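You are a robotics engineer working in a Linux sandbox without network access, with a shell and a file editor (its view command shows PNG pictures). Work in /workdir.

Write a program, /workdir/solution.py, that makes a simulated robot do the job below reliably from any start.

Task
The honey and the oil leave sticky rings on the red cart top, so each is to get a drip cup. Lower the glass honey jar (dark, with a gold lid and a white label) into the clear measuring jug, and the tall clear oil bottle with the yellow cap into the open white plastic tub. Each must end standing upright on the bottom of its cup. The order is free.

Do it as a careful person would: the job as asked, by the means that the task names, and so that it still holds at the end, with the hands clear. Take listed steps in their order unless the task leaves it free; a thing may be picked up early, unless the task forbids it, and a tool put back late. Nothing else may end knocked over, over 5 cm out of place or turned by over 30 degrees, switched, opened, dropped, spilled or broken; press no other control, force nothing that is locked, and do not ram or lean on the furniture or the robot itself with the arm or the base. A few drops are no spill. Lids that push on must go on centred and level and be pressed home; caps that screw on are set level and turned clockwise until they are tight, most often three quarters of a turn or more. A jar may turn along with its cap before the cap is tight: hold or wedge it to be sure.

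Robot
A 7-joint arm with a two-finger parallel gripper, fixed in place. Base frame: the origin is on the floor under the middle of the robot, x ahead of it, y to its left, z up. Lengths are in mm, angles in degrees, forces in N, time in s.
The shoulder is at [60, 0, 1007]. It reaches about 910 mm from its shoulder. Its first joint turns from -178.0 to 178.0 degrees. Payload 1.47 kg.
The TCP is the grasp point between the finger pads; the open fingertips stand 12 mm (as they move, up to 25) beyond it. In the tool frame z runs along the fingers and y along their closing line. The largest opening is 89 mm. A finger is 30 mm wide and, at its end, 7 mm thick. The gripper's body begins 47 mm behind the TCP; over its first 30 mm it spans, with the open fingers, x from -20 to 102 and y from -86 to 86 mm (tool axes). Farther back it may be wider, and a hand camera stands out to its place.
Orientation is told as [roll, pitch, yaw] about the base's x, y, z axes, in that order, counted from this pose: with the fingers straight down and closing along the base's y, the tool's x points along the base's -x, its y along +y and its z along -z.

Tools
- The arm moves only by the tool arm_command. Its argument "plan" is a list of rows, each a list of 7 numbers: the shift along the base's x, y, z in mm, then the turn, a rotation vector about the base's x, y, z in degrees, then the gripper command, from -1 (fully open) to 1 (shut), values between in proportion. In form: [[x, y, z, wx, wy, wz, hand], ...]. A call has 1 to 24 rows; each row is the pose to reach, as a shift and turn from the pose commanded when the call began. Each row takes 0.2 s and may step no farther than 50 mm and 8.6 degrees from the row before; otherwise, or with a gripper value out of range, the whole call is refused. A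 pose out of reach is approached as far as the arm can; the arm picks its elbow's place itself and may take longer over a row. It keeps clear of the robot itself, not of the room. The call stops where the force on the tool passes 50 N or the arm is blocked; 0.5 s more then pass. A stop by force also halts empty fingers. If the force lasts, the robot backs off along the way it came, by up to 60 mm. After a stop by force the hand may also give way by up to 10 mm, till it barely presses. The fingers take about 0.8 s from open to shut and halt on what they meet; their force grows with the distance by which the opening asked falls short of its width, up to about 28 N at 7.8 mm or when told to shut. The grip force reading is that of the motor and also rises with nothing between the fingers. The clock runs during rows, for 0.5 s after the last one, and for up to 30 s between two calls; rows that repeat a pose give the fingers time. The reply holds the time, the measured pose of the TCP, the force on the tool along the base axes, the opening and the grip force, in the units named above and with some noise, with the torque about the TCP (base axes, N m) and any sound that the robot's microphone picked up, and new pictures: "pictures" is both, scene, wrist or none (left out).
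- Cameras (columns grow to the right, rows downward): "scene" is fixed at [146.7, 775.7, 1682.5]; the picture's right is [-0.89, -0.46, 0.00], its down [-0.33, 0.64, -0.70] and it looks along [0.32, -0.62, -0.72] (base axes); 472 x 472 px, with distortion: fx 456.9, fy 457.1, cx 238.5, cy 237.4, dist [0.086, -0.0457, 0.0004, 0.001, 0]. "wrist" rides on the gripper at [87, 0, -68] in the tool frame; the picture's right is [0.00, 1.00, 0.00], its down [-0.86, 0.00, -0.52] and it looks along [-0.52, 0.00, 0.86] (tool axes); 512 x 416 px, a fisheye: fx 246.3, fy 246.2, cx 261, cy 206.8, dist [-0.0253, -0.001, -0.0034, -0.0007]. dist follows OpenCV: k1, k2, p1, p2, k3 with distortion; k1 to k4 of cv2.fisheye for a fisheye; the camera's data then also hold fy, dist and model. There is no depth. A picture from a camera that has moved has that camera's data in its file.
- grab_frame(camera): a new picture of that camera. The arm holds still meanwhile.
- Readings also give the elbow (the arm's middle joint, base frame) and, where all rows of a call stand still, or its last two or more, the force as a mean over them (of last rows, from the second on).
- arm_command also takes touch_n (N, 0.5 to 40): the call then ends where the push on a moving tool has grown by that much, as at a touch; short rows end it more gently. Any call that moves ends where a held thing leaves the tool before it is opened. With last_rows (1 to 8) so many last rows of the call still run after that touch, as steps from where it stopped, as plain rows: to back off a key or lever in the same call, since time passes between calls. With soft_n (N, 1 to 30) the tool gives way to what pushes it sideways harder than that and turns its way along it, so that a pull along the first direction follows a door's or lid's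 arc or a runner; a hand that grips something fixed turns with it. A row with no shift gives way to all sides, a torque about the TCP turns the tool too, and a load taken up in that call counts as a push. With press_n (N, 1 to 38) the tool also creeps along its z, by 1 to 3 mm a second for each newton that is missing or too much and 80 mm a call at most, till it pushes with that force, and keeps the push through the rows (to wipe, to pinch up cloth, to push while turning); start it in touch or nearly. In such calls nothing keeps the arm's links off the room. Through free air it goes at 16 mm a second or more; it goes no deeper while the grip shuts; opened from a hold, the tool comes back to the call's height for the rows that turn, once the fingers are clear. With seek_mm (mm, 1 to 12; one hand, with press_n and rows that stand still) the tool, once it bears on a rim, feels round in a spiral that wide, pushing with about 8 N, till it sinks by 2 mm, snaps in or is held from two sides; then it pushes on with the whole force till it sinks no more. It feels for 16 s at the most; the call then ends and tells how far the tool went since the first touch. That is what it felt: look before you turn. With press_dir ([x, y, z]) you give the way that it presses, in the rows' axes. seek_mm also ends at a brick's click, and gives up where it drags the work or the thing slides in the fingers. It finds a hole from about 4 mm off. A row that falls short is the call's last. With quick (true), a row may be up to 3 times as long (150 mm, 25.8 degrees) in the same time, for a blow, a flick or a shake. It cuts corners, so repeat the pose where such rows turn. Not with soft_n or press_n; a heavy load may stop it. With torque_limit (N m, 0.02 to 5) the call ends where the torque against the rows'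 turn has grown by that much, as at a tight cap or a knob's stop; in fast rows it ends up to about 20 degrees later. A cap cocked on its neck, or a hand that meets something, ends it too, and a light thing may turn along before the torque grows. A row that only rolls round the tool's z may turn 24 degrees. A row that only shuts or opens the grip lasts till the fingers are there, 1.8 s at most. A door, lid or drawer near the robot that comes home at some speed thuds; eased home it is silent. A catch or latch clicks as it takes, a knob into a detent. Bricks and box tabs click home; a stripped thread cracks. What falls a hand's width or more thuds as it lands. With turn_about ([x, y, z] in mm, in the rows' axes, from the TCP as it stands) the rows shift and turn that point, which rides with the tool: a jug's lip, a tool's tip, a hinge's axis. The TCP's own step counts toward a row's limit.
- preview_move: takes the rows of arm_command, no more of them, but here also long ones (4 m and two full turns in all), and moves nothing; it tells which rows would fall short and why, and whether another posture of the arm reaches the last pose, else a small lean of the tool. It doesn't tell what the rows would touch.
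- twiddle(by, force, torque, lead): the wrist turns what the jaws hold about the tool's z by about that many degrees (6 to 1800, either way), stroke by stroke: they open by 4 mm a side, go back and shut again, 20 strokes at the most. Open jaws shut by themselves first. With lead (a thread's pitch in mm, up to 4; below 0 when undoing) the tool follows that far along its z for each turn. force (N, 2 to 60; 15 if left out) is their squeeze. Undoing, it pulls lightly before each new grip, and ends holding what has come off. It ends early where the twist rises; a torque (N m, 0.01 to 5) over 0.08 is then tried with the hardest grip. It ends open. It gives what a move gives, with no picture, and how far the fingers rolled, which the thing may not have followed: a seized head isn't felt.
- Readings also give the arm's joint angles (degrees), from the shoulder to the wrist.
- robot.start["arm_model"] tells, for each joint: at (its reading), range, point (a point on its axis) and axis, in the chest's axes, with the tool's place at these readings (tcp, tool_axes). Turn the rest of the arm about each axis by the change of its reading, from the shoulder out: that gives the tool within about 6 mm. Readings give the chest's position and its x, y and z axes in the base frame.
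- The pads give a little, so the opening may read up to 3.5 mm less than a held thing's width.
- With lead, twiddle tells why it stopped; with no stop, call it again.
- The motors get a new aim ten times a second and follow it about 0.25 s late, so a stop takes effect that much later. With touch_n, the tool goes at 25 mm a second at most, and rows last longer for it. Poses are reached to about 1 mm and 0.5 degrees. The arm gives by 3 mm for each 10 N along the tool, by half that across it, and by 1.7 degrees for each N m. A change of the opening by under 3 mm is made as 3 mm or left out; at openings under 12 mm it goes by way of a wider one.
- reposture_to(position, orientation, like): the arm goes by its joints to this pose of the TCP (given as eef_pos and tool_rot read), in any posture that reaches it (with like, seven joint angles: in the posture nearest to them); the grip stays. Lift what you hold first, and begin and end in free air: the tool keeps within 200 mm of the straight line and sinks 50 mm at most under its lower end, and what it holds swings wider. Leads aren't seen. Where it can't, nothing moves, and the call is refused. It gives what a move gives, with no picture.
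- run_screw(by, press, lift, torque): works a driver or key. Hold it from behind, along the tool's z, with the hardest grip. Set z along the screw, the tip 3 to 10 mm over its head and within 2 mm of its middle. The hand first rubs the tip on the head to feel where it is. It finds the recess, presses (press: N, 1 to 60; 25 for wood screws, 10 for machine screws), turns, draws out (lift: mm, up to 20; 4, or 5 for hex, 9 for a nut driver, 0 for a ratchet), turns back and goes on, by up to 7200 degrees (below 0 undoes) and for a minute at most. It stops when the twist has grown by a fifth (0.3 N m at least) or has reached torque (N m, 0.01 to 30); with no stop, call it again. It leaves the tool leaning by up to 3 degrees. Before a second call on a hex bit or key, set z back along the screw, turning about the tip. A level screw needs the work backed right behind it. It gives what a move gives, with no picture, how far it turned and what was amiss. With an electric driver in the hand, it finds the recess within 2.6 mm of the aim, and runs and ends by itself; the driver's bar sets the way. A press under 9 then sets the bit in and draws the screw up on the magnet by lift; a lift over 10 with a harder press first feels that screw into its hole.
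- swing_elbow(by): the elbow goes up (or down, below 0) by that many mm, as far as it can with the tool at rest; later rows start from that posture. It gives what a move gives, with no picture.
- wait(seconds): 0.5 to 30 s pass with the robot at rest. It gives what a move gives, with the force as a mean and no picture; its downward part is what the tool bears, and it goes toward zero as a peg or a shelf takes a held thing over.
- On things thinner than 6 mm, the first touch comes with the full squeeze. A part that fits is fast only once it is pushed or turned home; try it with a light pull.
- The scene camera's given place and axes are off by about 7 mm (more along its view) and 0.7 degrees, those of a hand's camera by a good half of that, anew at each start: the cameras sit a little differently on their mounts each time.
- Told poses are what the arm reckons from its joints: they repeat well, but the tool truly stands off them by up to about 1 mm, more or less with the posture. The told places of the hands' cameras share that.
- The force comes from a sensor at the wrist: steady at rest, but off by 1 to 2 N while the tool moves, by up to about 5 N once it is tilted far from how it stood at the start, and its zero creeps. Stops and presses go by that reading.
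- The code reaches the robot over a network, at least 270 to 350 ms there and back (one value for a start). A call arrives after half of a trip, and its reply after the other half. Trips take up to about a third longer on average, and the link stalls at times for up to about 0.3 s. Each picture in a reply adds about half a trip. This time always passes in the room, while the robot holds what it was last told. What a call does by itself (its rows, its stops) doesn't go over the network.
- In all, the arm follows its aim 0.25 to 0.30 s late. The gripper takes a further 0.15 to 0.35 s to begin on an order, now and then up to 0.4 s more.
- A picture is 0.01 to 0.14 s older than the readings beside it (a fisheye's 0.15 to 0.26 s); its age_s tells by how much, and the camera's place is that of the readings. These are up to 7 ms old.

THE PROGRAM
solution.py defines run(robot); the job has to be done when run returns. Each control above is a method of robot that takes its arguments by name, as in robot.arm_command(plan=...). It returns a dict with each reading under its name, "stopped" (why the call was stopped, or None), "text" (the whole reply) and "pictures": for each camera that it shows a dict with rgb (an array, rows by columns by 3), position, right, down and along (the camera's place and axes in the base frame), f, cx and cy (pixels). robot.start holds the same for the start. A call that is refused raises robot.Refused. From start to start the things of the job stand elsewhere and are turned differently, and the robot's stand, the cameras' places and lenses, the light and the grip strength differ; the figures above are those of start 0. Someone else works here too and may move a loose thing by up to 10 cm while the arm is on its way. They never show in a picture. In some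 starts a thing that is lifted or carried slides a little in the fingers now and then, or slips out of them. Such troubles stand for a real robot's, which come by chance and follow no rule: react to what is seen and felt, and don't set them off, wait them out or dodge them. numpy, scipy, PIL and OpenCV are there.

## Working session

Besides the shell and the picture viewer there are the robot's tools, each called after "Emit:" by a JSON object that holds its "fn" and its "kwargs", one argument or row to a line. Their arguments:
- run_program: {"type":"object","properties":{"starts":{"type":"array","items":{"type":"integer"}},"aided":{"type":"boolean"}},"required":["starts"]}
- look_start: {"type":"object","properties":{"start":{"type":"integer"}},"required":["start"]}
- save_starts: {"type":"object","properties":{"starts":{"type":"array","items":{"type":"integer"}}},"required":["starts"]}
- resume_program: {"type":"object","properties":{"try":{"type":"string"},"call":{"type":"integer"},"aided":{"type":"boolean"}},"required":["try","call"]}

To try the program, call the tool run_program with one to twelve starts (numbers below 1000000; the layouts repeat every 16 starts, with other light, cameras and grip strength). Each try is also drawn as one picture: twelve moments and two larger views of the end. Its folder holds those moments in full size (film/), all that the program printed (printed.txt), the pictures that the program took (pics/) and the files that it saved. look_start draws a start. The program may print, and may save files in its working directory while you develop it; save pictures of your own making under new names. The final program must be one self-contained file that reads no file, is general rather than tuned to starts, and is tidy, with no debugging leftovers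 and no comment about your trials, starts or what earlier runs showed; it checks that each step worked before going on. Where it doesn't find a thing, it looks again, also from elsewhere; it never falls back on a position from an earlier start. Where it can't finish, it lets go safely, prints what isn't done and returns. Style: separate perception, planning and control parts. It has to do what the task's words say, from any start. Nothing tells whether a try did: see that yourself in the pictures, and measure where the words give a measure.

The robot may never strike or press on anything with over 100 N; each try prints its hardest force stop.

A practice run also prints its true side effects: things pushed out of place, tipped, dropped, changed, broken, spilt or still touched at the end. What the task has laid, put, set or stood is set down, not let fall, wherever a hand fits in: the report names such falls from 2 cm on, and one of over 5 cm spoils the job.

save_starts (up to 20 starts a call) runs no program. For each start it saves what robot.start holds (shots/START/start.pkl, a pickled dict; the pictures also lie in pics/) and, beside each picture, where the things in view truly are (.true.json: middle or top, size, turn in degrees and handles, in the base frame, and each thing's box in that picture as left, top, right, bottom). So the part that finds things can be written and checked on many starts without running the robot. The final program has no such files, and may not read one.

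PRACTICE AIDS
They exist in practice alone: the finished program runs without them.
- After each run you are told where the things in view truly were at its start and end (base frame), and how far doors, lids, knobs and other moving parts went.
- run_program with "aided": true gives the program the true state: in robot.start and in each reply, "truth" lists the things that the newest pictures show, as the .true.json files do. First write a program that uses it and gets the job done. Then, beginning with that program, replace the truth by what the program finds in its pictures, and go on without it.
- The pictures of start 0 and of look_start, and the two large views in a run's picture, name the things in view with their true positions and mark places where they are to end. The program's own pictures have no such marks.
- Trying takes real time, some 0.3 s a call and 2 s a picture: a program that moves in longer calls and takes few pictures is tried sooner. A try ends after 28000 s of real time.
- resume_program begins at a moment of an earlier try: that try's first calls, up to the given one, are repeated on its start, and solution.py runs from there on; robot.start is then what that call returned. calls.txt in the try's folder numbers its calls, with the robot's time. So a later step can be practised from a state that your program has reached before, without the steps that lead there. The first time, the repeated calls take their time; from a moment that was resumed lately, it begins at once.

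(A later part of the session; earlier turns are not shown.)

```bash
cd /workdir; cat dev/p0.py; cat dev/p2.py; cat dev/build.sh
```

```text
"""Stand the honey jar in the measuring jug and the oil bottle in the white tub.

Lengths are in mm, angles in degrees and forces in N; places are in the base frame.
"""
import itertools
from dataclasses import dataclass, replace

import cv2
import numpy as np
from scipy import ndimage, optimize
from scipy.spatial.transform import Rotation

# ======================================================================================
# The things, the robot and some geometry
# ======================================================================================

CART_TOP = 860.0
SHOULDER = np.array([60.0, 0.0, 1007.0])
FINGERS_DOWN = np.diag([-1.0, 1.0, -1.0])
FULL_GAP = 89.0
UP = np.array([0.0, 0.0, 1.0])


@dataclass(frozen=True)
class Kind:
    """A round thing that stands upright and is recognised by its top: a rim or a lid."""
    name: str
    height: float
    top_radius: float
    body_radius: float
    yellowness: tuple           # the range of View.yellow within its top
    outlines: tuple             # layers of a View that outline its top, and how far down its side each does
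    weight: float = 0.0         # 0 for a cup, which is never lifted


JAR = Kind('honey jar', 98.5, 29.4, 35.0, (0.12, 0.52), (('gold', 2.0), ('yellow', 14.0)), weight=5.0)
BOTTLE = Kind('oil bottle', 269.0, 17.6, 41.0, (0.42, 1.0), (('yellow', 15.0),), weight=9.5)
JUG = Kind('measuring jug', 145.0, 61.2, 61.0, (-0.2, 0.2), (('light', 0.0),))
TUB = Kind('white tub', 100.0, 59.1, 59.0, (-0.2, 0.25), (('light', 0.0),))
CUP_OF = {JAR: JUG, BOTTLE: TUB}
CUP_FLOOR = 4.0
SPOUT_LENGTH, SPOUT_HALF_ANGLE, HANDLE_LENGTH = 12.0, 30.0, 43.0


class Trouble(Exception):
    """A step did not work."""


def turn(axis, angle):
    return Rotation.from_euler(axis, angle, degrees=True).as_matrix()


def wrap(angle):
    return (angle + 180.0) % 360.0 - 180.0


def unit(angle):
    """Level unit vectors that point along these angles."""
    angle = np.radians(angle)
    return np.stack([np.cos(angle), np.sin(angle), np.zeros_like(angle)], -1)


def at_height(place, z):
    xy = np.asarray(place, float)[..., :2]
    return np.concatenate([xy, np.broadcast_to(z, xy.shape[:-1])[..., None]], -1)


def apart(a, b):
    """The level distance between places."""
    return np.linalg.norm(np.asarray(a)[..., :2] - np.asarray(b)[..., :2], axis=-1)


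def azimuth(place):
    place = np.asarray(place)
    return np.degrees(np.arctan2(place[..., 1] - SHOULDER[1], place[..., 0] - SHOULDER[0]))


def polar(angle, distance, z):
    """The place at this azimuth and distance from the shoulder's axis."""
    return at_height(SHOULDER + distance * unit(angle), z)


def square_grid(centre, half, step):
    ticks = np.arange(-half, half + step / 2, step)
    return np.stack(np.meshgrid(centre[0] + ticks, centre[1] + ticks, indexing='ij'), -1)


def level_rings(centre, z, inner, outer):
    """Points on level rings, by direction and radius."""
    return at_height(centre, z) + unit(np.arange(0.0, 360.0, 10.0))[:, None] * np.linspace(inner, outer, 6)[:, None]


@dataclass(frozen=True, eq=False)
class Pose:
    """The TCP's place and the tool's axes, as columns."""
    at: np.ndarray
    axes: np.ndarray

    @staticmethod
    def of(at, swivel=0.0, lean=0.0):
        """Fingers down and leaning toward the camera's side, which faces outward at no swivel."""
        axes = turn('z', azimuth(at) + swivel) @ turn('y', -lean) @ turn('z', 180.0) @ FINGERS_DOWN
        return Pose(np.asarray(at, float), axes)

    @property
    def heading(self):
        return np.degrees(np.arctan2(self.axes[1, 0], self.axes[0, 0]))

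    @property
    def swivel(self):
        return wrap(self.heading - azimuth(self.at))

    @property
    def lean(self):
        return np.degrees(np.arcsin(self.axes[2, 0]))

    def shifted(self, by):
        return Pose(self.at + by, self.axes)

    def backed(self, distance):
        return self.shifted(-distance * self.axes[:, 2])

    def raised_to(self, z):
        return Pose(at_height(self.at, z), self.axes)

    def to_base(self, points):
        return self.at + np.asarray(points) @ self.axes.T

    def to_tool(self, points):
        return (np.asarray(points) - self.at) @ self.axes

    def turn_to(self, other):
        return Rotation.from_matrix(other.axes @ self.axes.T).as_rotvec(degrees=True)


# ======================================================================================
# Planning
# ======================================================================================

FREE_HEIGHT = 1200.0        # with the TCP this high, the empty hand passes over everything
CARRY_LIFT = 160.0          # a thing lifted this far passes over the jug's rim
FETCH_LIFT = 18.0
LID_GRIP_HEIGHT = 968.5     # the fingertips just cover the lid, so that they reach deep into the jug
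CLEAR_HEIGHT = LID_GRIP_HEIGHT + CARRY_LIFT     # and this high, over all but the bottle
BODY_GRIP_HEIGHT = 922.0
CAP_MIDDLE, CAP_SETBACK = 1122.0, 13.0
AMPLE_ROOM, ENOUGH_ROOM = 32.0, 15.0
SPOUT_SHIFT = 4.0           # toward the spout the rim leaves the knuckles more room

# Spheres (x, y, z, radius) in the tool frame; a finger's y counts from its pad.
FINGER_SPHERES = np.array([[0, 4, 6, 15], [0, 10, -20, 18], [0, 22, -55, 22]], float)
BODY_SPHERES = np.array([[0, 20, -78, 38], [0, -20, -78, 38], [0, 15, -115, 42], [0, -15, -115, 42],
                         [-30, 0, -92, 30], [93, 0, -72, 31], [60, 0, -100, 22],
                         [0, 0, -160, 52], [0, 0, -205, 47], [0, 0, -250, 47]], float)


@dataclass(frozen=True, eq=False)
class Grasp:
    """How a thing that stands at a place is taken."""
    kind: Kind
    place: np.ndarray
    pose: Pose
    width: float
    opening: float          # the gap between the fingers on their way in
    release: float          # and on their way out
    standoff: float         # the approach along the fingers begins this far back
    lift: float

    @property
    def entry(self):
        return self.pose.backed(self.standoff)

    @property
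    def above_entry(self):
        return self.entry.raised_to(max(self.entry.at[2], CLEAR_HEIGHT))

    @property
    def lifted(self):
        return self.pose.shifted(self.lift * UP)

    @property
    def foot(self):
        """The middle of the thing's bottom, in the tool frame."""
        return self.pose.to_tool(at_height(self.place, CART_TOP))

    def moved_to(self, place):
        return replace(self, place=place, pose=self.pose.shifted(at_height(place - self.place, 0.0)))

    def pose_over(self, place, lift, swivel=None):
        """The pose that holds the thing upright, with its foot this high over a place."""
        axes = Pose.of(at_height(place, 0.0), self.pose.swivel if swivel is None else swivel, self.pose.lean).axes
        return Pose(at_height(place, CART_TOP + lift) - axes @ self.foot, axes)

    def held_points(self, pose):
        """The outline of the held thing when the tool has this pose."""
        kind = self.kind
        shoulder = kind.height - 2.0 * (kind.body_radius - kind.top_radius) - 10.0
        rings = [level_rings(self.place, CART_TOP + z, radius, radius)[::3, 0] for z, radius in
                 ((0.0, kind.body_radius), (shoulder / 2, kind.body_radius), (shoulder, kind.body_radius),
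                  (kind.height, kind.top_radius))]
        return pose.to_base(self.pose.to_tool(np.concatenate(rings)))


def wrist_centre(pose):
    flange = pose.at - 247.0 * pose.axes[:, 2]
    inward = SHOULDER - flange
    inward -= pose.axes[:, 2] * (inward @ pose.axes[:, 2])
    return flange + 76.0 * inward / (np.linalg.norm(inward) + 1e-9)


def reachable(*poses):
    return all(200.0 < np.linalg.norm(wrist_centre(pose) - SHOULDER) < 636.0 for pose in poses)


def elbow_sag(elbow, pose):
    """How far the elbow lies under the highest place that it can have at this pose."""
    axis = wrist_centre(pose) - SHOULDER
    axis /= np.linalg.norm(axis)
    across = elbow - SHOULDER - axis * ((elbow - SHOULDER) @ axis)
    return np.linalg.norm(across) * np.hypot(axis[0], axis[1]) - across[2]


def between(a, b, share, curved=False):
    """A pose on the way from a to b: straight, or curved round the shoulder's axis."""
    def mix(first, last):
        return first + share * (last - first)
    at = mix(a.at, b.at)
    if curved:
        at = polar(mix(azimuth(a.at), azimuth(b.at)), mix(apart(a.at, SHOULDER), apart(b.at, SHOULDER)), at[2])
    swing = wrap(azimuth(b.at) - azimuth(a.at)) + b.swivel - a.swivel
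    return Pose.of(at, a.heading + share * swing - azimuth(at), mix(a.lean, b.lean))


def way(*poses):
    """Poses at short intervals along straight moves through these poses."""
    steps = [poses[0]]
    for a, b in zip(poses, poses[1:]):
        count = int(max(np.linalg.norm(b.at - a.at) / 22.0, abs(b.swivel - a.swivel) / 12.0)) + 1
        steps += [between(a, b, (k + 1) / count) for k in range(count)]
    return steps


class Room:
    """The free room round the jar: the clutter, with the other things put in by their shapes."""

    def __init__(self, clutter, places, spout):
        self.clutter = clutter
        grid, solid = clutter.grid, clutter.solid.copy()
        shapes = [(place, kind.body_radius, kind.height + CUP_FLOOR) for kind, place in places.items() if kind != JAR]
        shapes += [(places[JUG] + length * unit(spout)[:2], radius, JUG.height) for length, radius in
                   ((JUG.body_radius - 8.0, 20.0), (-JUG.body_radius - HANDLE_LENGTH / 2, HANDLE_LENGTH / 2))]
        for place, radius, _ in [(places[JAR], JAR.body_radius, 0.0), *shapes]:
            solid[apart(grid, place) < radius + 20.0] = False
        parts, _ = ndimage.label(ndimage.binary_dilation(solid, np.ones((3, 3, 3))))
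        footprints = ndimage.binary_opening(solid[..., 0] & solid[..., 3])
        solid &= np.isin(parts, parts[..., 0][footprints])
        for place, radius, height in shapes:
            solid[apart(grid, place) < radius] |= clutter.levels < CART_TOP + height - 5.0
        self.distance = (ndimage.distance_transform_edt(~solid) - 0.5) * clutter.STEP

    def distances(self, points):
        origin = at_height(self.clutter.grid[0, 0], self.clutter.levels[0])
        return ndimage.map_coordinates(self.distance, (points - origin).T / self.clutter.STEP, order=1, mode='nearest')

    def clearance(self, poses, gap, grasp=None):
        """The least room that the hand, and the thing of a grasp, have at these poses."""
        fingers = FINGER_SPHERES + [0.0, gap / 2, 0.0, 0.0]
        spheres = np.concatenate([fingers, fingers * [1, -1, 1, 1], BODY_SPHERES])
        centres = np.array([[*pose.to_base(spheres[:, :3]), wrist_centre(pose)] for pose in poses])
        radii = np.tile([*spheres[:, 3], 60.0], len(poses))
        centres = centres.reshape(-1, 3)
        room = (np.minimum(self.distances(centres), centres[:, 2] - CART_TOP) - radii).min()
        if grasp:
            held = self.distances(np.concatenate([grasp.held_points(pose) for pose in poses]))
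            room = min(room, held.min() + 10.0)     # its place and shape are known better than the hand's
        return room

    def grasp_clearance(self, grasp):
        poses = grasp.above_entry, grasp.entry, grasp.pose, grasp.lifted
        return self.clearance(way(*poses), grasp.opening) if reachable(*poses) else -np.inf

    def open_spots(self, jar, nearest, farthest, reach):
        """Places well inside the bare top and near the jar, the most open ones first."""
        grid = self.clutter.grid
        bare = self.clutter.bare | (apart(grid, jar) < JAR.body_radius + 15.0)
        spots = grid[::2, ::2][ndimage.distance_transform_edt(bare)[::2, ::2] * self.clutter.STEP >= 60.0]
        spots = spots[(apart(spots, SHOULDER) > nearest) & (apart(spots, SHOULDER) < farthest) & (apart(spots, jar) < reach)]
        openness = np.minimum(self.distances(at_height(spots, CART_TOP + JUG.height)), 135.0)
        return spots[np.argsort(0.15 * apart(spots, jar) - openness)]


def jug_target(jug, spout):
    """Where the jar goes in the jug, and the swivel at which the fingers close along the spout."""
    return jug + SPOUT_SHIFT * unit(spout)[:2], (spout - azimuth(jug)) % 180.0 - 90.0


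def plan_lid_grasp(room, jar, jug, spout):
    """The best upright grasp of the lid that leads to the jug, and the room that it has."""
    target, last_swivel = jug_target(jug, spout)
    best, best_room, best_merit = None, -np.inf, -np.inf
    for swivel in np.arange(-120.0, 121.0, 15.0):
        pose = Pose.of(at_height(jar, LID_GRIP_HEIGHT), swivel)
        grasp = Grasp(JAR, jar, pose, width=59.0, opening=76.0, release=64.0, standoff=CARRY_LIFT, lift=CARRY_LIFT)
        free = room.grasp_clearance(grasp)
        if free > 0.0:
            carry = way(grasp.pose, grasp.lifted, grasp.pose_over(target, CARRY_LIFT, last_swivel))
            free = min(free, room.clearance(carry, grasp.width, grasp))
        merit = min(free, AMPLE_ROOM) - 0.03 * abs(swivel - last_swivel) - 0.02 * abs(swivel)
        if merit > best_merit:
            best, best_room, best_merit = grasp, free, merit
    return best, best_room


def plan_fetch(room, jar, jug, spout):
    """For a jar that can't be lifted where it stands: a slanting grasp and a low way to an open spot.

    Gives the grasp, the places that the jar passes and the room that all of it has.
    """
    grasps = [Grasp(JAR, jar, Pose.of(at_height(jar, BODY_GRIP_HEIGHT), swivel, lean),
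                    width=69.0, opening=FULL_GAP, release=FULL_GAP, standoff=130.0, lift=FETCH_LIFT)
              for lean in (35.0, 45.0, 55.0) for swivel in np.arange(-75.0, 76.0, 15.0)]
    grasps = sorted(((min(room.grasp_clearance(grasp), AMPLE_ROOM), grasp) for grasp in grasps),
                    key=lambda pair: 0.05 * abs(pair[1].pose.swivel) + 0.05 * abs(pair[1].pose.lean - 45.0) - pair[0])
    detours = [[], *([spot] for spot in room.open_spots(jar, 0.0, np.inf, 90.0)[:1])]
    best = None, [], -np.inf
    for spot in room.open_spots(jar, 300.0, 575.0, 400.0)[:6]:
        onward = plan_lid_grasp(room, spot, jug, spout)[1]
        for (free, grasp), detour in itertools.product(grasps[:4], detours):
            if min(free, onward) > best[2] + 2.0:
                carry = [grasp.lifted, *(grasp.pose_over(place, FETCH_LIFT) for place in (*detour, spot))]
                leave = replace(grasp, place=spot, pose=grasp.pose_over(spot, 0.0))
                free = min(free, onward, room.grasp_clearance(leave), room.clearance(way(*carry), grasp.width, grasp))
                if free > best[2] + 2.0 and reachable(*carry):
                    best = grasp, [*detour, spot], free
    return best


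def plan_cap_grasp(bottle, tub):
    """A grasp of the bottle's cap that leans enough for the arm to lift it straight up."""
    for lean in (45.0, 50.0, 55.0, 60.0, 65.0, 40.0, 35.0, 30.0):
        pose = Pose.of(at_height(bottle, CAP_MIDDLE), 0.0, lean).backed(CAP_SETBACK)
        grasp = Grasp(BOTTLE, bottle, pose, width=32.0, opening=70.0, release=70.0, standoff=110.0, lift=CARRY_LIFT)
        if reachable(grasp.pose, grasp.lifted, grasp.pose_over(tub, CARRY_LIFT), grasp.pose_over(tub, 0.0)):
            return grasp
    return None


def rest_pose(pose):
    """The pose near the robot and high over the cart to which the hand draws back from this one."""
    return Pose.of(polar(azimuth(pose.at), 290.0, 1290.0), 0.0, 15.0)


def survey_poses(azimuths, outer):
    """A sweep over the cart, with the camera turned farther out and nearer in by turns."""
    angles = np.linspace(*azimuths, int(abs(azimuths[1] - azimuths[0]) / 14.0) + 2)
    distance, z, leans = (440.0, 1270.0, (25.0, 45.0)) if outer else (290.0, 1280.0, (46.0, 30.0))
    return [Pose.of(polar(angle, distance, z), 0.0, leans[k % 2]) for k, angle in enumerate(angles)]


def overhead_poses(kind, place, spread=110.0):
    """Poses from which the empty hand's camera looks down on a place, from its left to its right."""
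    z = max(FREE_HEIGHT, CART_TOP + kind.height + 120.0)
    poses = []
    for side, back in ((1.0, 60.0), (0.0, 20.0), (-1.0, 60.0)):
        distance = max(apart(place, SHOULDER) - back - (80.0 if kind == BOTTLE else 0.0), 280.0)
        angle = azimuth(place) + side * np.degrees(spread / distance)
        while not reachable(Pose.of(polar(angle, distance, z), 0.0, 35.0)):
            distance -= 10.0
        poses.append(Pose.of(polar(angle, distance, z), 0.0, 35.0))
    return poses


def cup_viewpoints(grasp, over_cup):
    """Poses near the one over a cup from which the camera sees its rim past the held thing."""
    side = -np.sign(wrap(azimuth(grasp.place) - azimuth(over_cup.at))) or 1.0
    shifts = ([(0.0, 0.0, 0.0), (-60.0, 0.0, 70.0), (-30.0, 70.0, 70.0), (-30.0, -70.0, 70.0)] if grasp.kind == JAR else
              [(-70.0, 160.0 * side, 35.0), (0.0, 230.0 * side, 35.0), (-70.0, -160.0 * side, 35.0)])
    return [pose for shift in shifts for pose in [over_cup.shifted(turn('z', over_cup.heading) @ shift)]
            if reachable(pose)]

#!/bin/bash
cd /workdir/dev
cat p0.py p1.py p2.py p3.py > clean.py
if [ "$1" = final ]; then cp clean.py ../solution.py; else cat clean.py dbg.py > ../solution.py; fi
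python -m py_compile ../solution.py && wc -l ../solution.py
```

```bash
cd /workdir; cat dev/p3.py; cat dev/dbg.py; cat dev/sum.sh
```

```text
# ======================================================================================
# Control
# ======================================================================================

class Arm:
    """Moves and readings. A move that does not end as asked raises Trouble."""
    ROW_TIME, MOST_ROWS, MOST_SAG = 0.2, 24, 25.0

    def __init__(self, robot):
        self.robot, self.reading, self.grip = robot, robot.start, -1.0

    @property
    def pose(self):
        axes = Rotation.from_euler('xyz', self.reading['tool_rot'], degrees=True).as_matrix() @ FINGERS_DOWN
        return Pose(np.array(self.reading['eef_pos'], float), axes)

    @property
    def gap(self):
        return self.reading['finger_gap']

    def picture(self, camera):
        return self.robot.grab_frame(camera=camera)['pictures'][camera]

    def send(self, rows, **options):
        try:
            self.reading = self.robot.arm_command(plan=[[*map(float, row), self.grip] for row in rows], **options)
        except self.robot.Refused as refusal:
            raise Trouble(f'a move was refused: {refusal}') from refusal
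        return self.reading['stopped']

    def follow(self, poses, **options):
        """Go through these poses, a row each; tells why the arm stopped early, if it did."""
        for first in range(0, len(poses), self.MOST_ROWS):
            start = self.pose
            stop = self.send([[*(pose.at - start.at), *start.turn_to(pose)]
                              for pose in poses[first:first + self.MOST_ROWS]], **options)
            if stop:
                return stop
        return None

    def check_arrival(self, goal, stop):
        if stop:
            raise Trouble(f'the arm stopped: {stop}')
        if np.linalg.norm(self.pose.at - goal.at) > 5.0 or np.linalg.norm(self.pose.turn_to(goal)) > 3.0:
            raise Trouble('the arm fell short of its goal')

    def move(self, goal, speed=140.0, curved=False):
        """A move through free air that starts and ends gently, and leaves the elbow up."""
        start = self.pose
        coarse = [between(start, goal, share, curved) for share in np.linspace(0.0, 1.0, 9)]
        length = sum(np.linalg.norm(b.at - a.at) for a, b in zip(coarse, coarse[1:]))
        swing = sum(np.linalg.norm(a.turn_to(b)) for a, b in zip(coarse, coarse[1:]))
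        count = int(max(length / (speed * self.ROW_TIME), swing / 5.2)) + 2
        shares = 0.5 - 0.5 * np.cos(np.pi * np.arange(1, count + 1) / count)
        self.check_arrival(goal, self.follow([between(start, goal, share, curved) for share in shares]))
        sag = elbow_sag(np.array(self.reading['elbow']), self.pose)
        if sag > self.MOST_SAG:
            self.raise_elbow(sag)

    def raise_elbow(self, by):
        try:
            self.reading = self.robot.swing_elbow(by=float(by))
        except self.robot.Refused as refusal:
            print(f'The elbow stays where it is: {refusal}')

    def feel(self, goal, force, step=5.0):
        """Go straight and slowly toward a goal; tells whether a touch ended the move."""
        start = self.pose
        count = int(np.linalg.norm(goal.at - start.at) / step) + 1
        stop = self.follow([between(start, goal, (k + 1) / count) for k in range(count)], touch_n=force)
        if stop and 'as much as was asked' in stop:
            return True
        self.check_arrival(goal, stop)
        return False

    def creep(self, goal):
        """Go straight and slowly to a goal where nothing should be in the way."""
        if self.feel(goal, 5.0):
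            raise Trouble('the hand met something on its way')

    def set_fingers(self, gap):
        self.grip = 1.0 - 2.0 * gap / FULL_GAP
        self.send([[0.0] * 6] * 3)

    def lift_force(self):
        self.reading = self.robot.wait(seconds=0.5)
        return self.reading['ft_force'][2]

    def unfold(self):
        """From any start, come to a posture with the elbow up and the camera facing outward."""
        start = self.pose
        home, roll = rest_pose(start), -self.reading['joint angles'][6]
        poses = [Pose(start.at + share * (home.at - start.at), start.axes) for share in np.linspace(0.1, 1.0, 10)]
        poses += [Pose(home.at, start.axes @ turn('z', share * roll))
                  for share in np.linspace(0.0, 1.0, int(abs(roll) / 8.0) + 2)[1:]]
        self.check_arrival(poses[-1], self.follow(poses))
        self.move(home)
        orientation = Rotation.from_matrix(home.axes @ FINGERS_DOWN).as_euler('xyz', degrees=True)
        try:
            self.reading = self.robot.reposture_to(position=home.at.tolist(), orientation=orientation.tolist(),
                                                   like=[float(azimuth(home.at)), -35.0, 0.0, 100.0, 0.0, 100.0, 0.0])
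        except self.robot.Refused:
            self.raise_elbow(150.0)


class Job:
    """Looks, plans, moves and checks, and starts a thing's transfer afresh when a step fails."""
    MOST_STEPS = 12
    LANDING = 34.0          # a held thing stands on the cart or in its cup if it touches down under this lift

    def __init__(self, robot):
        self.arm, self.scene = Arm(robot), Scene()
        self.start_views = [View(picture) for picture in robot.start['pictures'].values()]
        self.grasp = None       # the grasp under way, from the hand's approach until it is clear again
        self.gripping = False

    # ---- looking ----

    def look(self):
        pose = self.arm.pose
        return self.scene.add_view(self.arm.picture('wrist'), pose, self.arm.gap,
                                   self.grasp.held_points(pose) if self.gripping else None)

    def look_from(self, poses):
        """Take pictures from a line of poses, beginning at its nearer end."""
        if apart(poses[-1].at, self.arm.pose.at) < apart(poses[0].at, self.arm.pose.at):
            poses = poses[::-1]
        views = []
        for pose in poses:
            self.arm.move(pose, curved=True)
            views.append(self.look())
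        return views

    def survey(self, kinds):
        """Search the whole cart for these things, and again from elsewhere for those not found."""
        azimuths = cart_azimuths(self.start_views + self.scene.views)
        sweeps = [(azimuths, False), (azimuths, True)] if azimuths is not None else []
        views = []
        for azimuths, outer in [*sweeps, ((-130.0, 130.0), False)]:
            views += self.look_from(survey_poses(azimuths, outer))
            kinds = [kind for kind in kinds if not self.scene.find(kind, views)]
            if not kinds:
                break

    def locate(self, kind):
        """Look at a thing from above; if it is no longer there, search near by and then everywhere."""
        scene = self.scene
        for _ in range(2):
            if scene.place(kind) is None:
                self.survey([kind])
            place = scene.place(kind)
            if place is None:
                break
            views = self.look_from(overhead_poses(kind, place))
            confirmed = [scene.confirm(kind, view) for view in views]
            if sum(confirmed) >= 2 and confirmed[-1]:
                return
            views = views[1:] + self.look_from(overhead_poses(kind, place, 50.0)[::2])
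            if scene.find(kind, views, place, 170.0):
                return
            scene.expect(kind, None)
        raise Trouble(f'the {kind.name} was not found')

    def still_there(self, kind):
        if not self.scene.confirm(kind, self.look()):
            raise Trouble(f'the {kind.name} is no longer where it was')
        return self.scene.place(kind)

    def sight_cup(self, cup, viewpoints):
        """With a thing in hand, make sure where its cup stands."""
        views = []
        for pose in viewpoints:
            self.carry(pose)
            views.append(self.look())
            if self.scene.confirm(cup, views[-1]):
                return
        if not self.scene.find(cup, views, self.scene.place(cup), 150.0):
            raise Trouble(f'the {cup.name} is no longer where it was')

    def stands_in_cup(self, kind):
        """Whether the pictures show the thing upright on the bottom of its cup."""
        scene, cup = self.scene, CUP_OF[kind]
        place, top = scene.place(kind), CART_TOP + CUP_FLOOR + kind.height
        views = self.look_from(overhead_poses(kind, place, 130.0))
        thing = best_track(views, kind, top, place, 140.0, on_cart=False)
        scene.expect(kind, thing and thing.place())
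        if thing is None:
            return False
        if not any([scene.confirm(cup, view) for view in views]):
            self.locate(cup)
        middle = thing.crossing()
        return apart(scene.place(cup), middle) < cup.top_radius - kind.body_radius and abs(middle[2] - top) < 8.0

    # ---- handling ----

    def holds(self):
        return self.gripping and abs(self.arm.gap - self.grasp.width) < 4.5

    def check_hold(self):
        if not self.holds():
            raise Trouble(f'the {self.grasp.kind.name} is not in the fingers')

    def carry(self, goal, speed=90.0):
        self.arm.move(goal, speed)
        self.check_hold()

    def pick(self, grasp):
        """Close in on a thing, looking again at each stage, and lift it."""
        arm, kind = self.arm, grasp.kind
        arm.move(grasp.above_entry)
        arm.set_fingers(grasp.opening)
        self.grasp = grasp
        if arm.pose.at[2] > grasp.entry.at[2] + 5.0:
            arm.creep(grasp.entry)
        for distance in (60.0, 0.0):
            self.grasp = grasp = grasp.moved_to(self.still_there(kind))
            arm.creep(grasp.pose.backed(distance))
        if apart(self.still_there(kind), grasp.place) > 7.0:
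            raise Trouble(f'the {kind.name} is not between the fingers')
        empty = arm.lift_force()
        self.gripping = True
        arm.set_fingers(0.0)
        self.check_hold()
        self.carry(grasp.pose.shifted(FETCH_LIFT * UP), 30.0)
        if empty - arm.lift_force() < 0.5 * kind.weight:
            raise Trouble(f'the hand does not bear the weight of the {kind.name}')
        if grasp.lift > FETCH_LIFT:
            self.carry(grasp.lifted, 50.0)

    def lower(self):
        """Lower the held thing until it touches down; tells whether it came all the way down."""
        arm, grasp = self.arm, self.grasp
        start, level = arm.pose, grasp.pose.at[2]
        landing = start.raised_to(level + self.LANDING)
        if start.at[2] > landing.at[2] + 3.0 and arm.feel(landing, 3.0):
            return False
        if not arm.feel(start.raised_to(level - 6.0), 0.6 * grasp.kind.weight, step=1.2):
            raise Trouble(f'the {grasp.kind.name} found nothing to stand on')
        self.check_hold()
        return True

    def let_go(self):
        """Open the fingers, and take the hand back the way it came and up into free air."""
        arm, grasp = self.arm, self.grasp
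        if self.gripping:
            self.scene.expect(grasp.kind, arm.pose.to_base(grasp.foot)[:2])
            arm.set_fingers(grasp.release)
            self.gripping = False
        rise = grasp.entry.at[2] - arm.pose.at[2]
        if rise > 5.0:
            arm.move(arm.pose.backed(rise / np.cos(np.radians(grasp.pose.lean))), 60.0)
        if arm.pose.at[2] < CLEAR_HEIGHT - 5.0:
            arm.move(arm.pose.raised_to(CLEAR_HEIGHT))
        arm.set_fingers(FULL_GAP)
        self.grasp = None

    def set_down(self):
        if not self.lower():
            raise Trouble(f'the {self.grasp.kind.name} met something on its way down')
        self.let_go()

    def put_in_cup(self, over_cup):
        """Lower the held thing into its cup; over_cup() gives the pose above the cup as last seen."""
        grasp = self.grasp
        cup = CUP_OF[grasp.kind]
        for _ in range(3):
            self.sight_cup(cup, cup_viewpoints(grasp, over_cup()))
            self.carry(over_cup())
            if self.lower():
                self.let_go()
                return
            self.carry(self.arm.pose.raised_to(grasp.lifted.at[2]))
        raise Trouble(f'the {grasp.kind.name} does not go into the {cup.name}')

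    def recover(self):
        """Put back what the hand still holds, or else set it down where it is, and get clear."""
        arm = self.arm
        for put_back in (True, True, False):
            try:
                grasp = self.grasp
                if self.holds():
                    if put_back and grasp.lift == CARRY_LIFT and apart(arm.pose.at, grasp.pose.at) > 10.0:
                        self.carry(arm.pose.raised_to(max(arm.pose.at[2], grasp.lifted.at[2])))
                        self.carry(grasp.lifted)
                    self.set_down()
                elif grasp:
                    self.let_go()
                return
            except Trouble as trouble:
                print(f'While getting clear: {trouble}.')
        arm.set_fingers(self.grasp.release)
        raise Trouble('the hand could not get clear')

    # ---- the two transfers ----

    def move_jar(self):
        """Put the jar into the jug or, if it can't be lifted where it stands, fetch it to an open spot."""
        scene = self.scene
        jar, jug, spout = scene.place(JAR), scene.place(JUG), spout_direction(scene.current[JUG])
        room = Room(Clutter(scene.views[-20:]), {kind: scene.place(kind) for kind in scene.current}, spout)
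        grasp, free = plan_lid_grasp(room, jar, jug, spout)
        if free < ENOUGH_ROOM:
            fetch, places, fetch_free = plan_fetch(room, jar, jug, spout)
            if fetch_free > max(free + 5.0, 0.0):
                self.pick(fetch)
                for place in places:
                    self.carry(self.grasp.pose_over(place, FETCH_LIFT), 60.0)
                self.set_down()
                return
        if free < 0.0:
            raise Trouble('there is no room to take the honey jar')

        def over_jug():
            target, swivel = jug_target(scene.place(JUG), spout_direction(scene.current[JUG]))
            return self.grasp.pose_over(target, CARRY_LIFT, swivel)

        self.pick(grasp)
        self.put_in_cup(over_jug)

    def move_bottle(self):
        grasp = plan_cap_grasp(self.scene.place(BOTTLE), self.scene.place(TUB))
        if grasp is None:
            raise Trouble('the oil bottle or the tub is out of reach')
        self.pick(grasp)
        self.put_in_cup(lambda: self.grasp.pose_over(self.scene.place(TUB), CARRY_LIFT))

    def advance(self, kind):
        """Take the next step toward having a thing in its cup; tells whether it stands there."""
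        if self.scene.at_cup(kind):
            return self.stands_in_cup(kind)
        self.locate(CUP_OF[kind])
        self.locate(kind)
        if not self.scene.at_cup(kind):
            {JAR: self.move_jar, BOTTLE: self.move_bottle}[kind]()
        return False

    def stand_in_cup(self, kind):
        for _ in range(self.MOST_STEPS):
            try:
                if self.advance(kind):
                    return True
            except Trouble as trouble:
                print(f'Starting afresh with the {kind.name}: {trouble}.')
                self.recover()
        return False

    def run(self):
        done = set()
        try:
            self.arm.unfold()
            self.survey([TUB, JUG, BOTTLE, JAR])
            for kind in CUP_OF:
                if self.stand_in_cup(kind):
                    done.add(kind)
            self.arm.move(rest_pose(self.arm.pose), curved=True)
        except Trouble as trouble:
            print(f'Giving up: {trouble}.')
        for kind, cup in CUP_OF.items():
            print(f'The {kind.name} stands in the {cup.name}.' if kind in done else
                  f'Not done: the {kind.name} does not stand in the {cup.name}.')


def run(robot):
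    Job(robot).run()


# ---- development harness (not part of the final program) ----
import pickle as _pickle, functools as _ft, traceback as _tb
_LOG = []; _TR = {}; _OUT = open('trace.txt', 'w')
_NAMES = {'honey jar': 'jar', 'measuring jug': 'jug', 'water tub': 'tub', 'sunflower oil bottle': 'bot'}
def _say(*a):
    print(*a, file=_OUT, flush=True)
class _Proxy:
    def __init__(s, robot):
        s._r = robot; s.start = robot.start; s.Refused = robot.Refused; s.n = 0; s._note('start', {}, robot.start)
    def _note(s, name, kw, r):
        _LOG.append((name, kw, r))
        for t in r.get('truth', []) or []:
            if t['name'] in _NAMES:
                n = _NAMES[t['name']]; v = [*t['centre'], t['yaw']]
                if n not in _TR or np.abs(np.subtract(v, _TR[n])).max() > 1.5: _say('      TRUTH', n, v, t.get('size'))
                _TR[n] = v
        if 'eef_pos' in r:
            _say(f"   #{s.n} {name} n={len(kw.get('plan', []))} t={r['t']} p={r['eef_pos']} F={r['ft_force']} gap={r['finger_gap']} q={[round(x) for x in r['joint angles']]} ez={r['elbow'][2]:.0f} {(r['stopped'] or '')[:70]}")
        else: _say(f"   #{s.n} {name} {kw}")
    def __getattr__(s, name):
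        def call(**kw):
            s.n += 1
            r = getattr(s._r, name)(**kw); s._note(name, kw, r); return r
        return call
def _short(x):
    if isinstance(x, Kind): return x.name
    if isinstance(x, Grasp): return f'Grasp({np.round(x.place,1)} sw={x.pose.swivel:.0f} lean={x.pose.lean:.0f})'
    if isinstance(x, Pose): return f'Pose({np.round(x.at,1)} sw={x.swivel:.0f} lean={x.lean:.0f})'
    if isinstance(x, Track): return f'Track({np.round(x.place(),1)} n={len(x.sightings)} z={x.crossing()[2]:.1f} q={[round(float(s.quality),2) for s in x.sightings]})'
    if isinstance(x, (tuple, list)): return '(' + ' '.join(map(_short, x[:4])) + ')'
    if isinstance(x, (np.ndarray, float)): return str(np.round(x, 1))
    if isinstance(x, (bool, np.bool_, type(None), str, int)): return str(x)
    return ''
def _trace(f, pre=False, extra=None):
    @_ft.wraps(f)
    def g(*a, **k):
        if pre: _say('>>', f.__name__, *map(_short, a))
        r = f(*a, **k)
        _say('<<', f.__name__, *([] if pre else map(_short, a)), '->', _short(r), extra(*a) if extra else '')
        return r
    return g
for _n in ('survey', 'locate', 'pick', 'lower', 'let_go', 'recover', 'sight_cup', 'stands_in_cup'):
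    setattr(Job, _n, _trace(getattr(Job, _n), True))
Scene.confirm = _trace(Scene.confirm, extra=lambda s, k, v: '' if k not in s.current else f'{np.round(s.place(k),1)} last {np.round(s.current[k].sightings[-1].place(),1)} q={s.current[k].sightings[-1].quality:.2f} d={s.current[k].sightings[-1].doubt:.2f} n={len(s.current[k].sightings)}')
best_track = _trace(best_track); plan_cap_grasp = _trace(plan_cap_grasp)
_plg = plan_lid_grasp; _pf = plan_fetch
def plan_fetch(*a):
    global plan_lid_grasp
    keep = plan_lid_grasp; plan_lid_grasp = _plg
    try: r = _pf(*a)
    finally: plan_lid_grasp = keep
    _say('<< plan_fetch', _short(r)); return r
plan_lid_grasp = _trace(_plg)
_print = print
def print(*a, **k):
    _print(*a, **k)
    if 'file' not in k: _print('PRINT', *a, file=_OUT, flush=True)
_run = run
def run(robot):
    try: _run(_Proxy(robot))
    except Exception:
        _say(_tb.format_exc()); raise
    finally: _pickle.dump(_LOG, open('calls.pkl', 'wb'))
#!/bin/bash
# short summary of traces: dev/sum.sh 013
for d in /workdir/runs/$1_start*; do echo "== $(basename $d) calls=$(grep -c '^   #' $d/trace.txt) swings=$(grep -c swing_elbow $d/trace.txt) minez=$(grep -o 'ez=[0-9]*' $d/trace.txt | cut -d= -f2 | sort -n | head -1) $(grep -o ' t=[0-9.]*' $d/trace.txt | tail -1)"
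grep -E "PRINT|plan_fetch|plan_lid|Traceback|confirm.*False|best_track.*None" $d/trace.txt | grep -v "stands in the" | cut -c1-150 | head -${2:-14}; done
```

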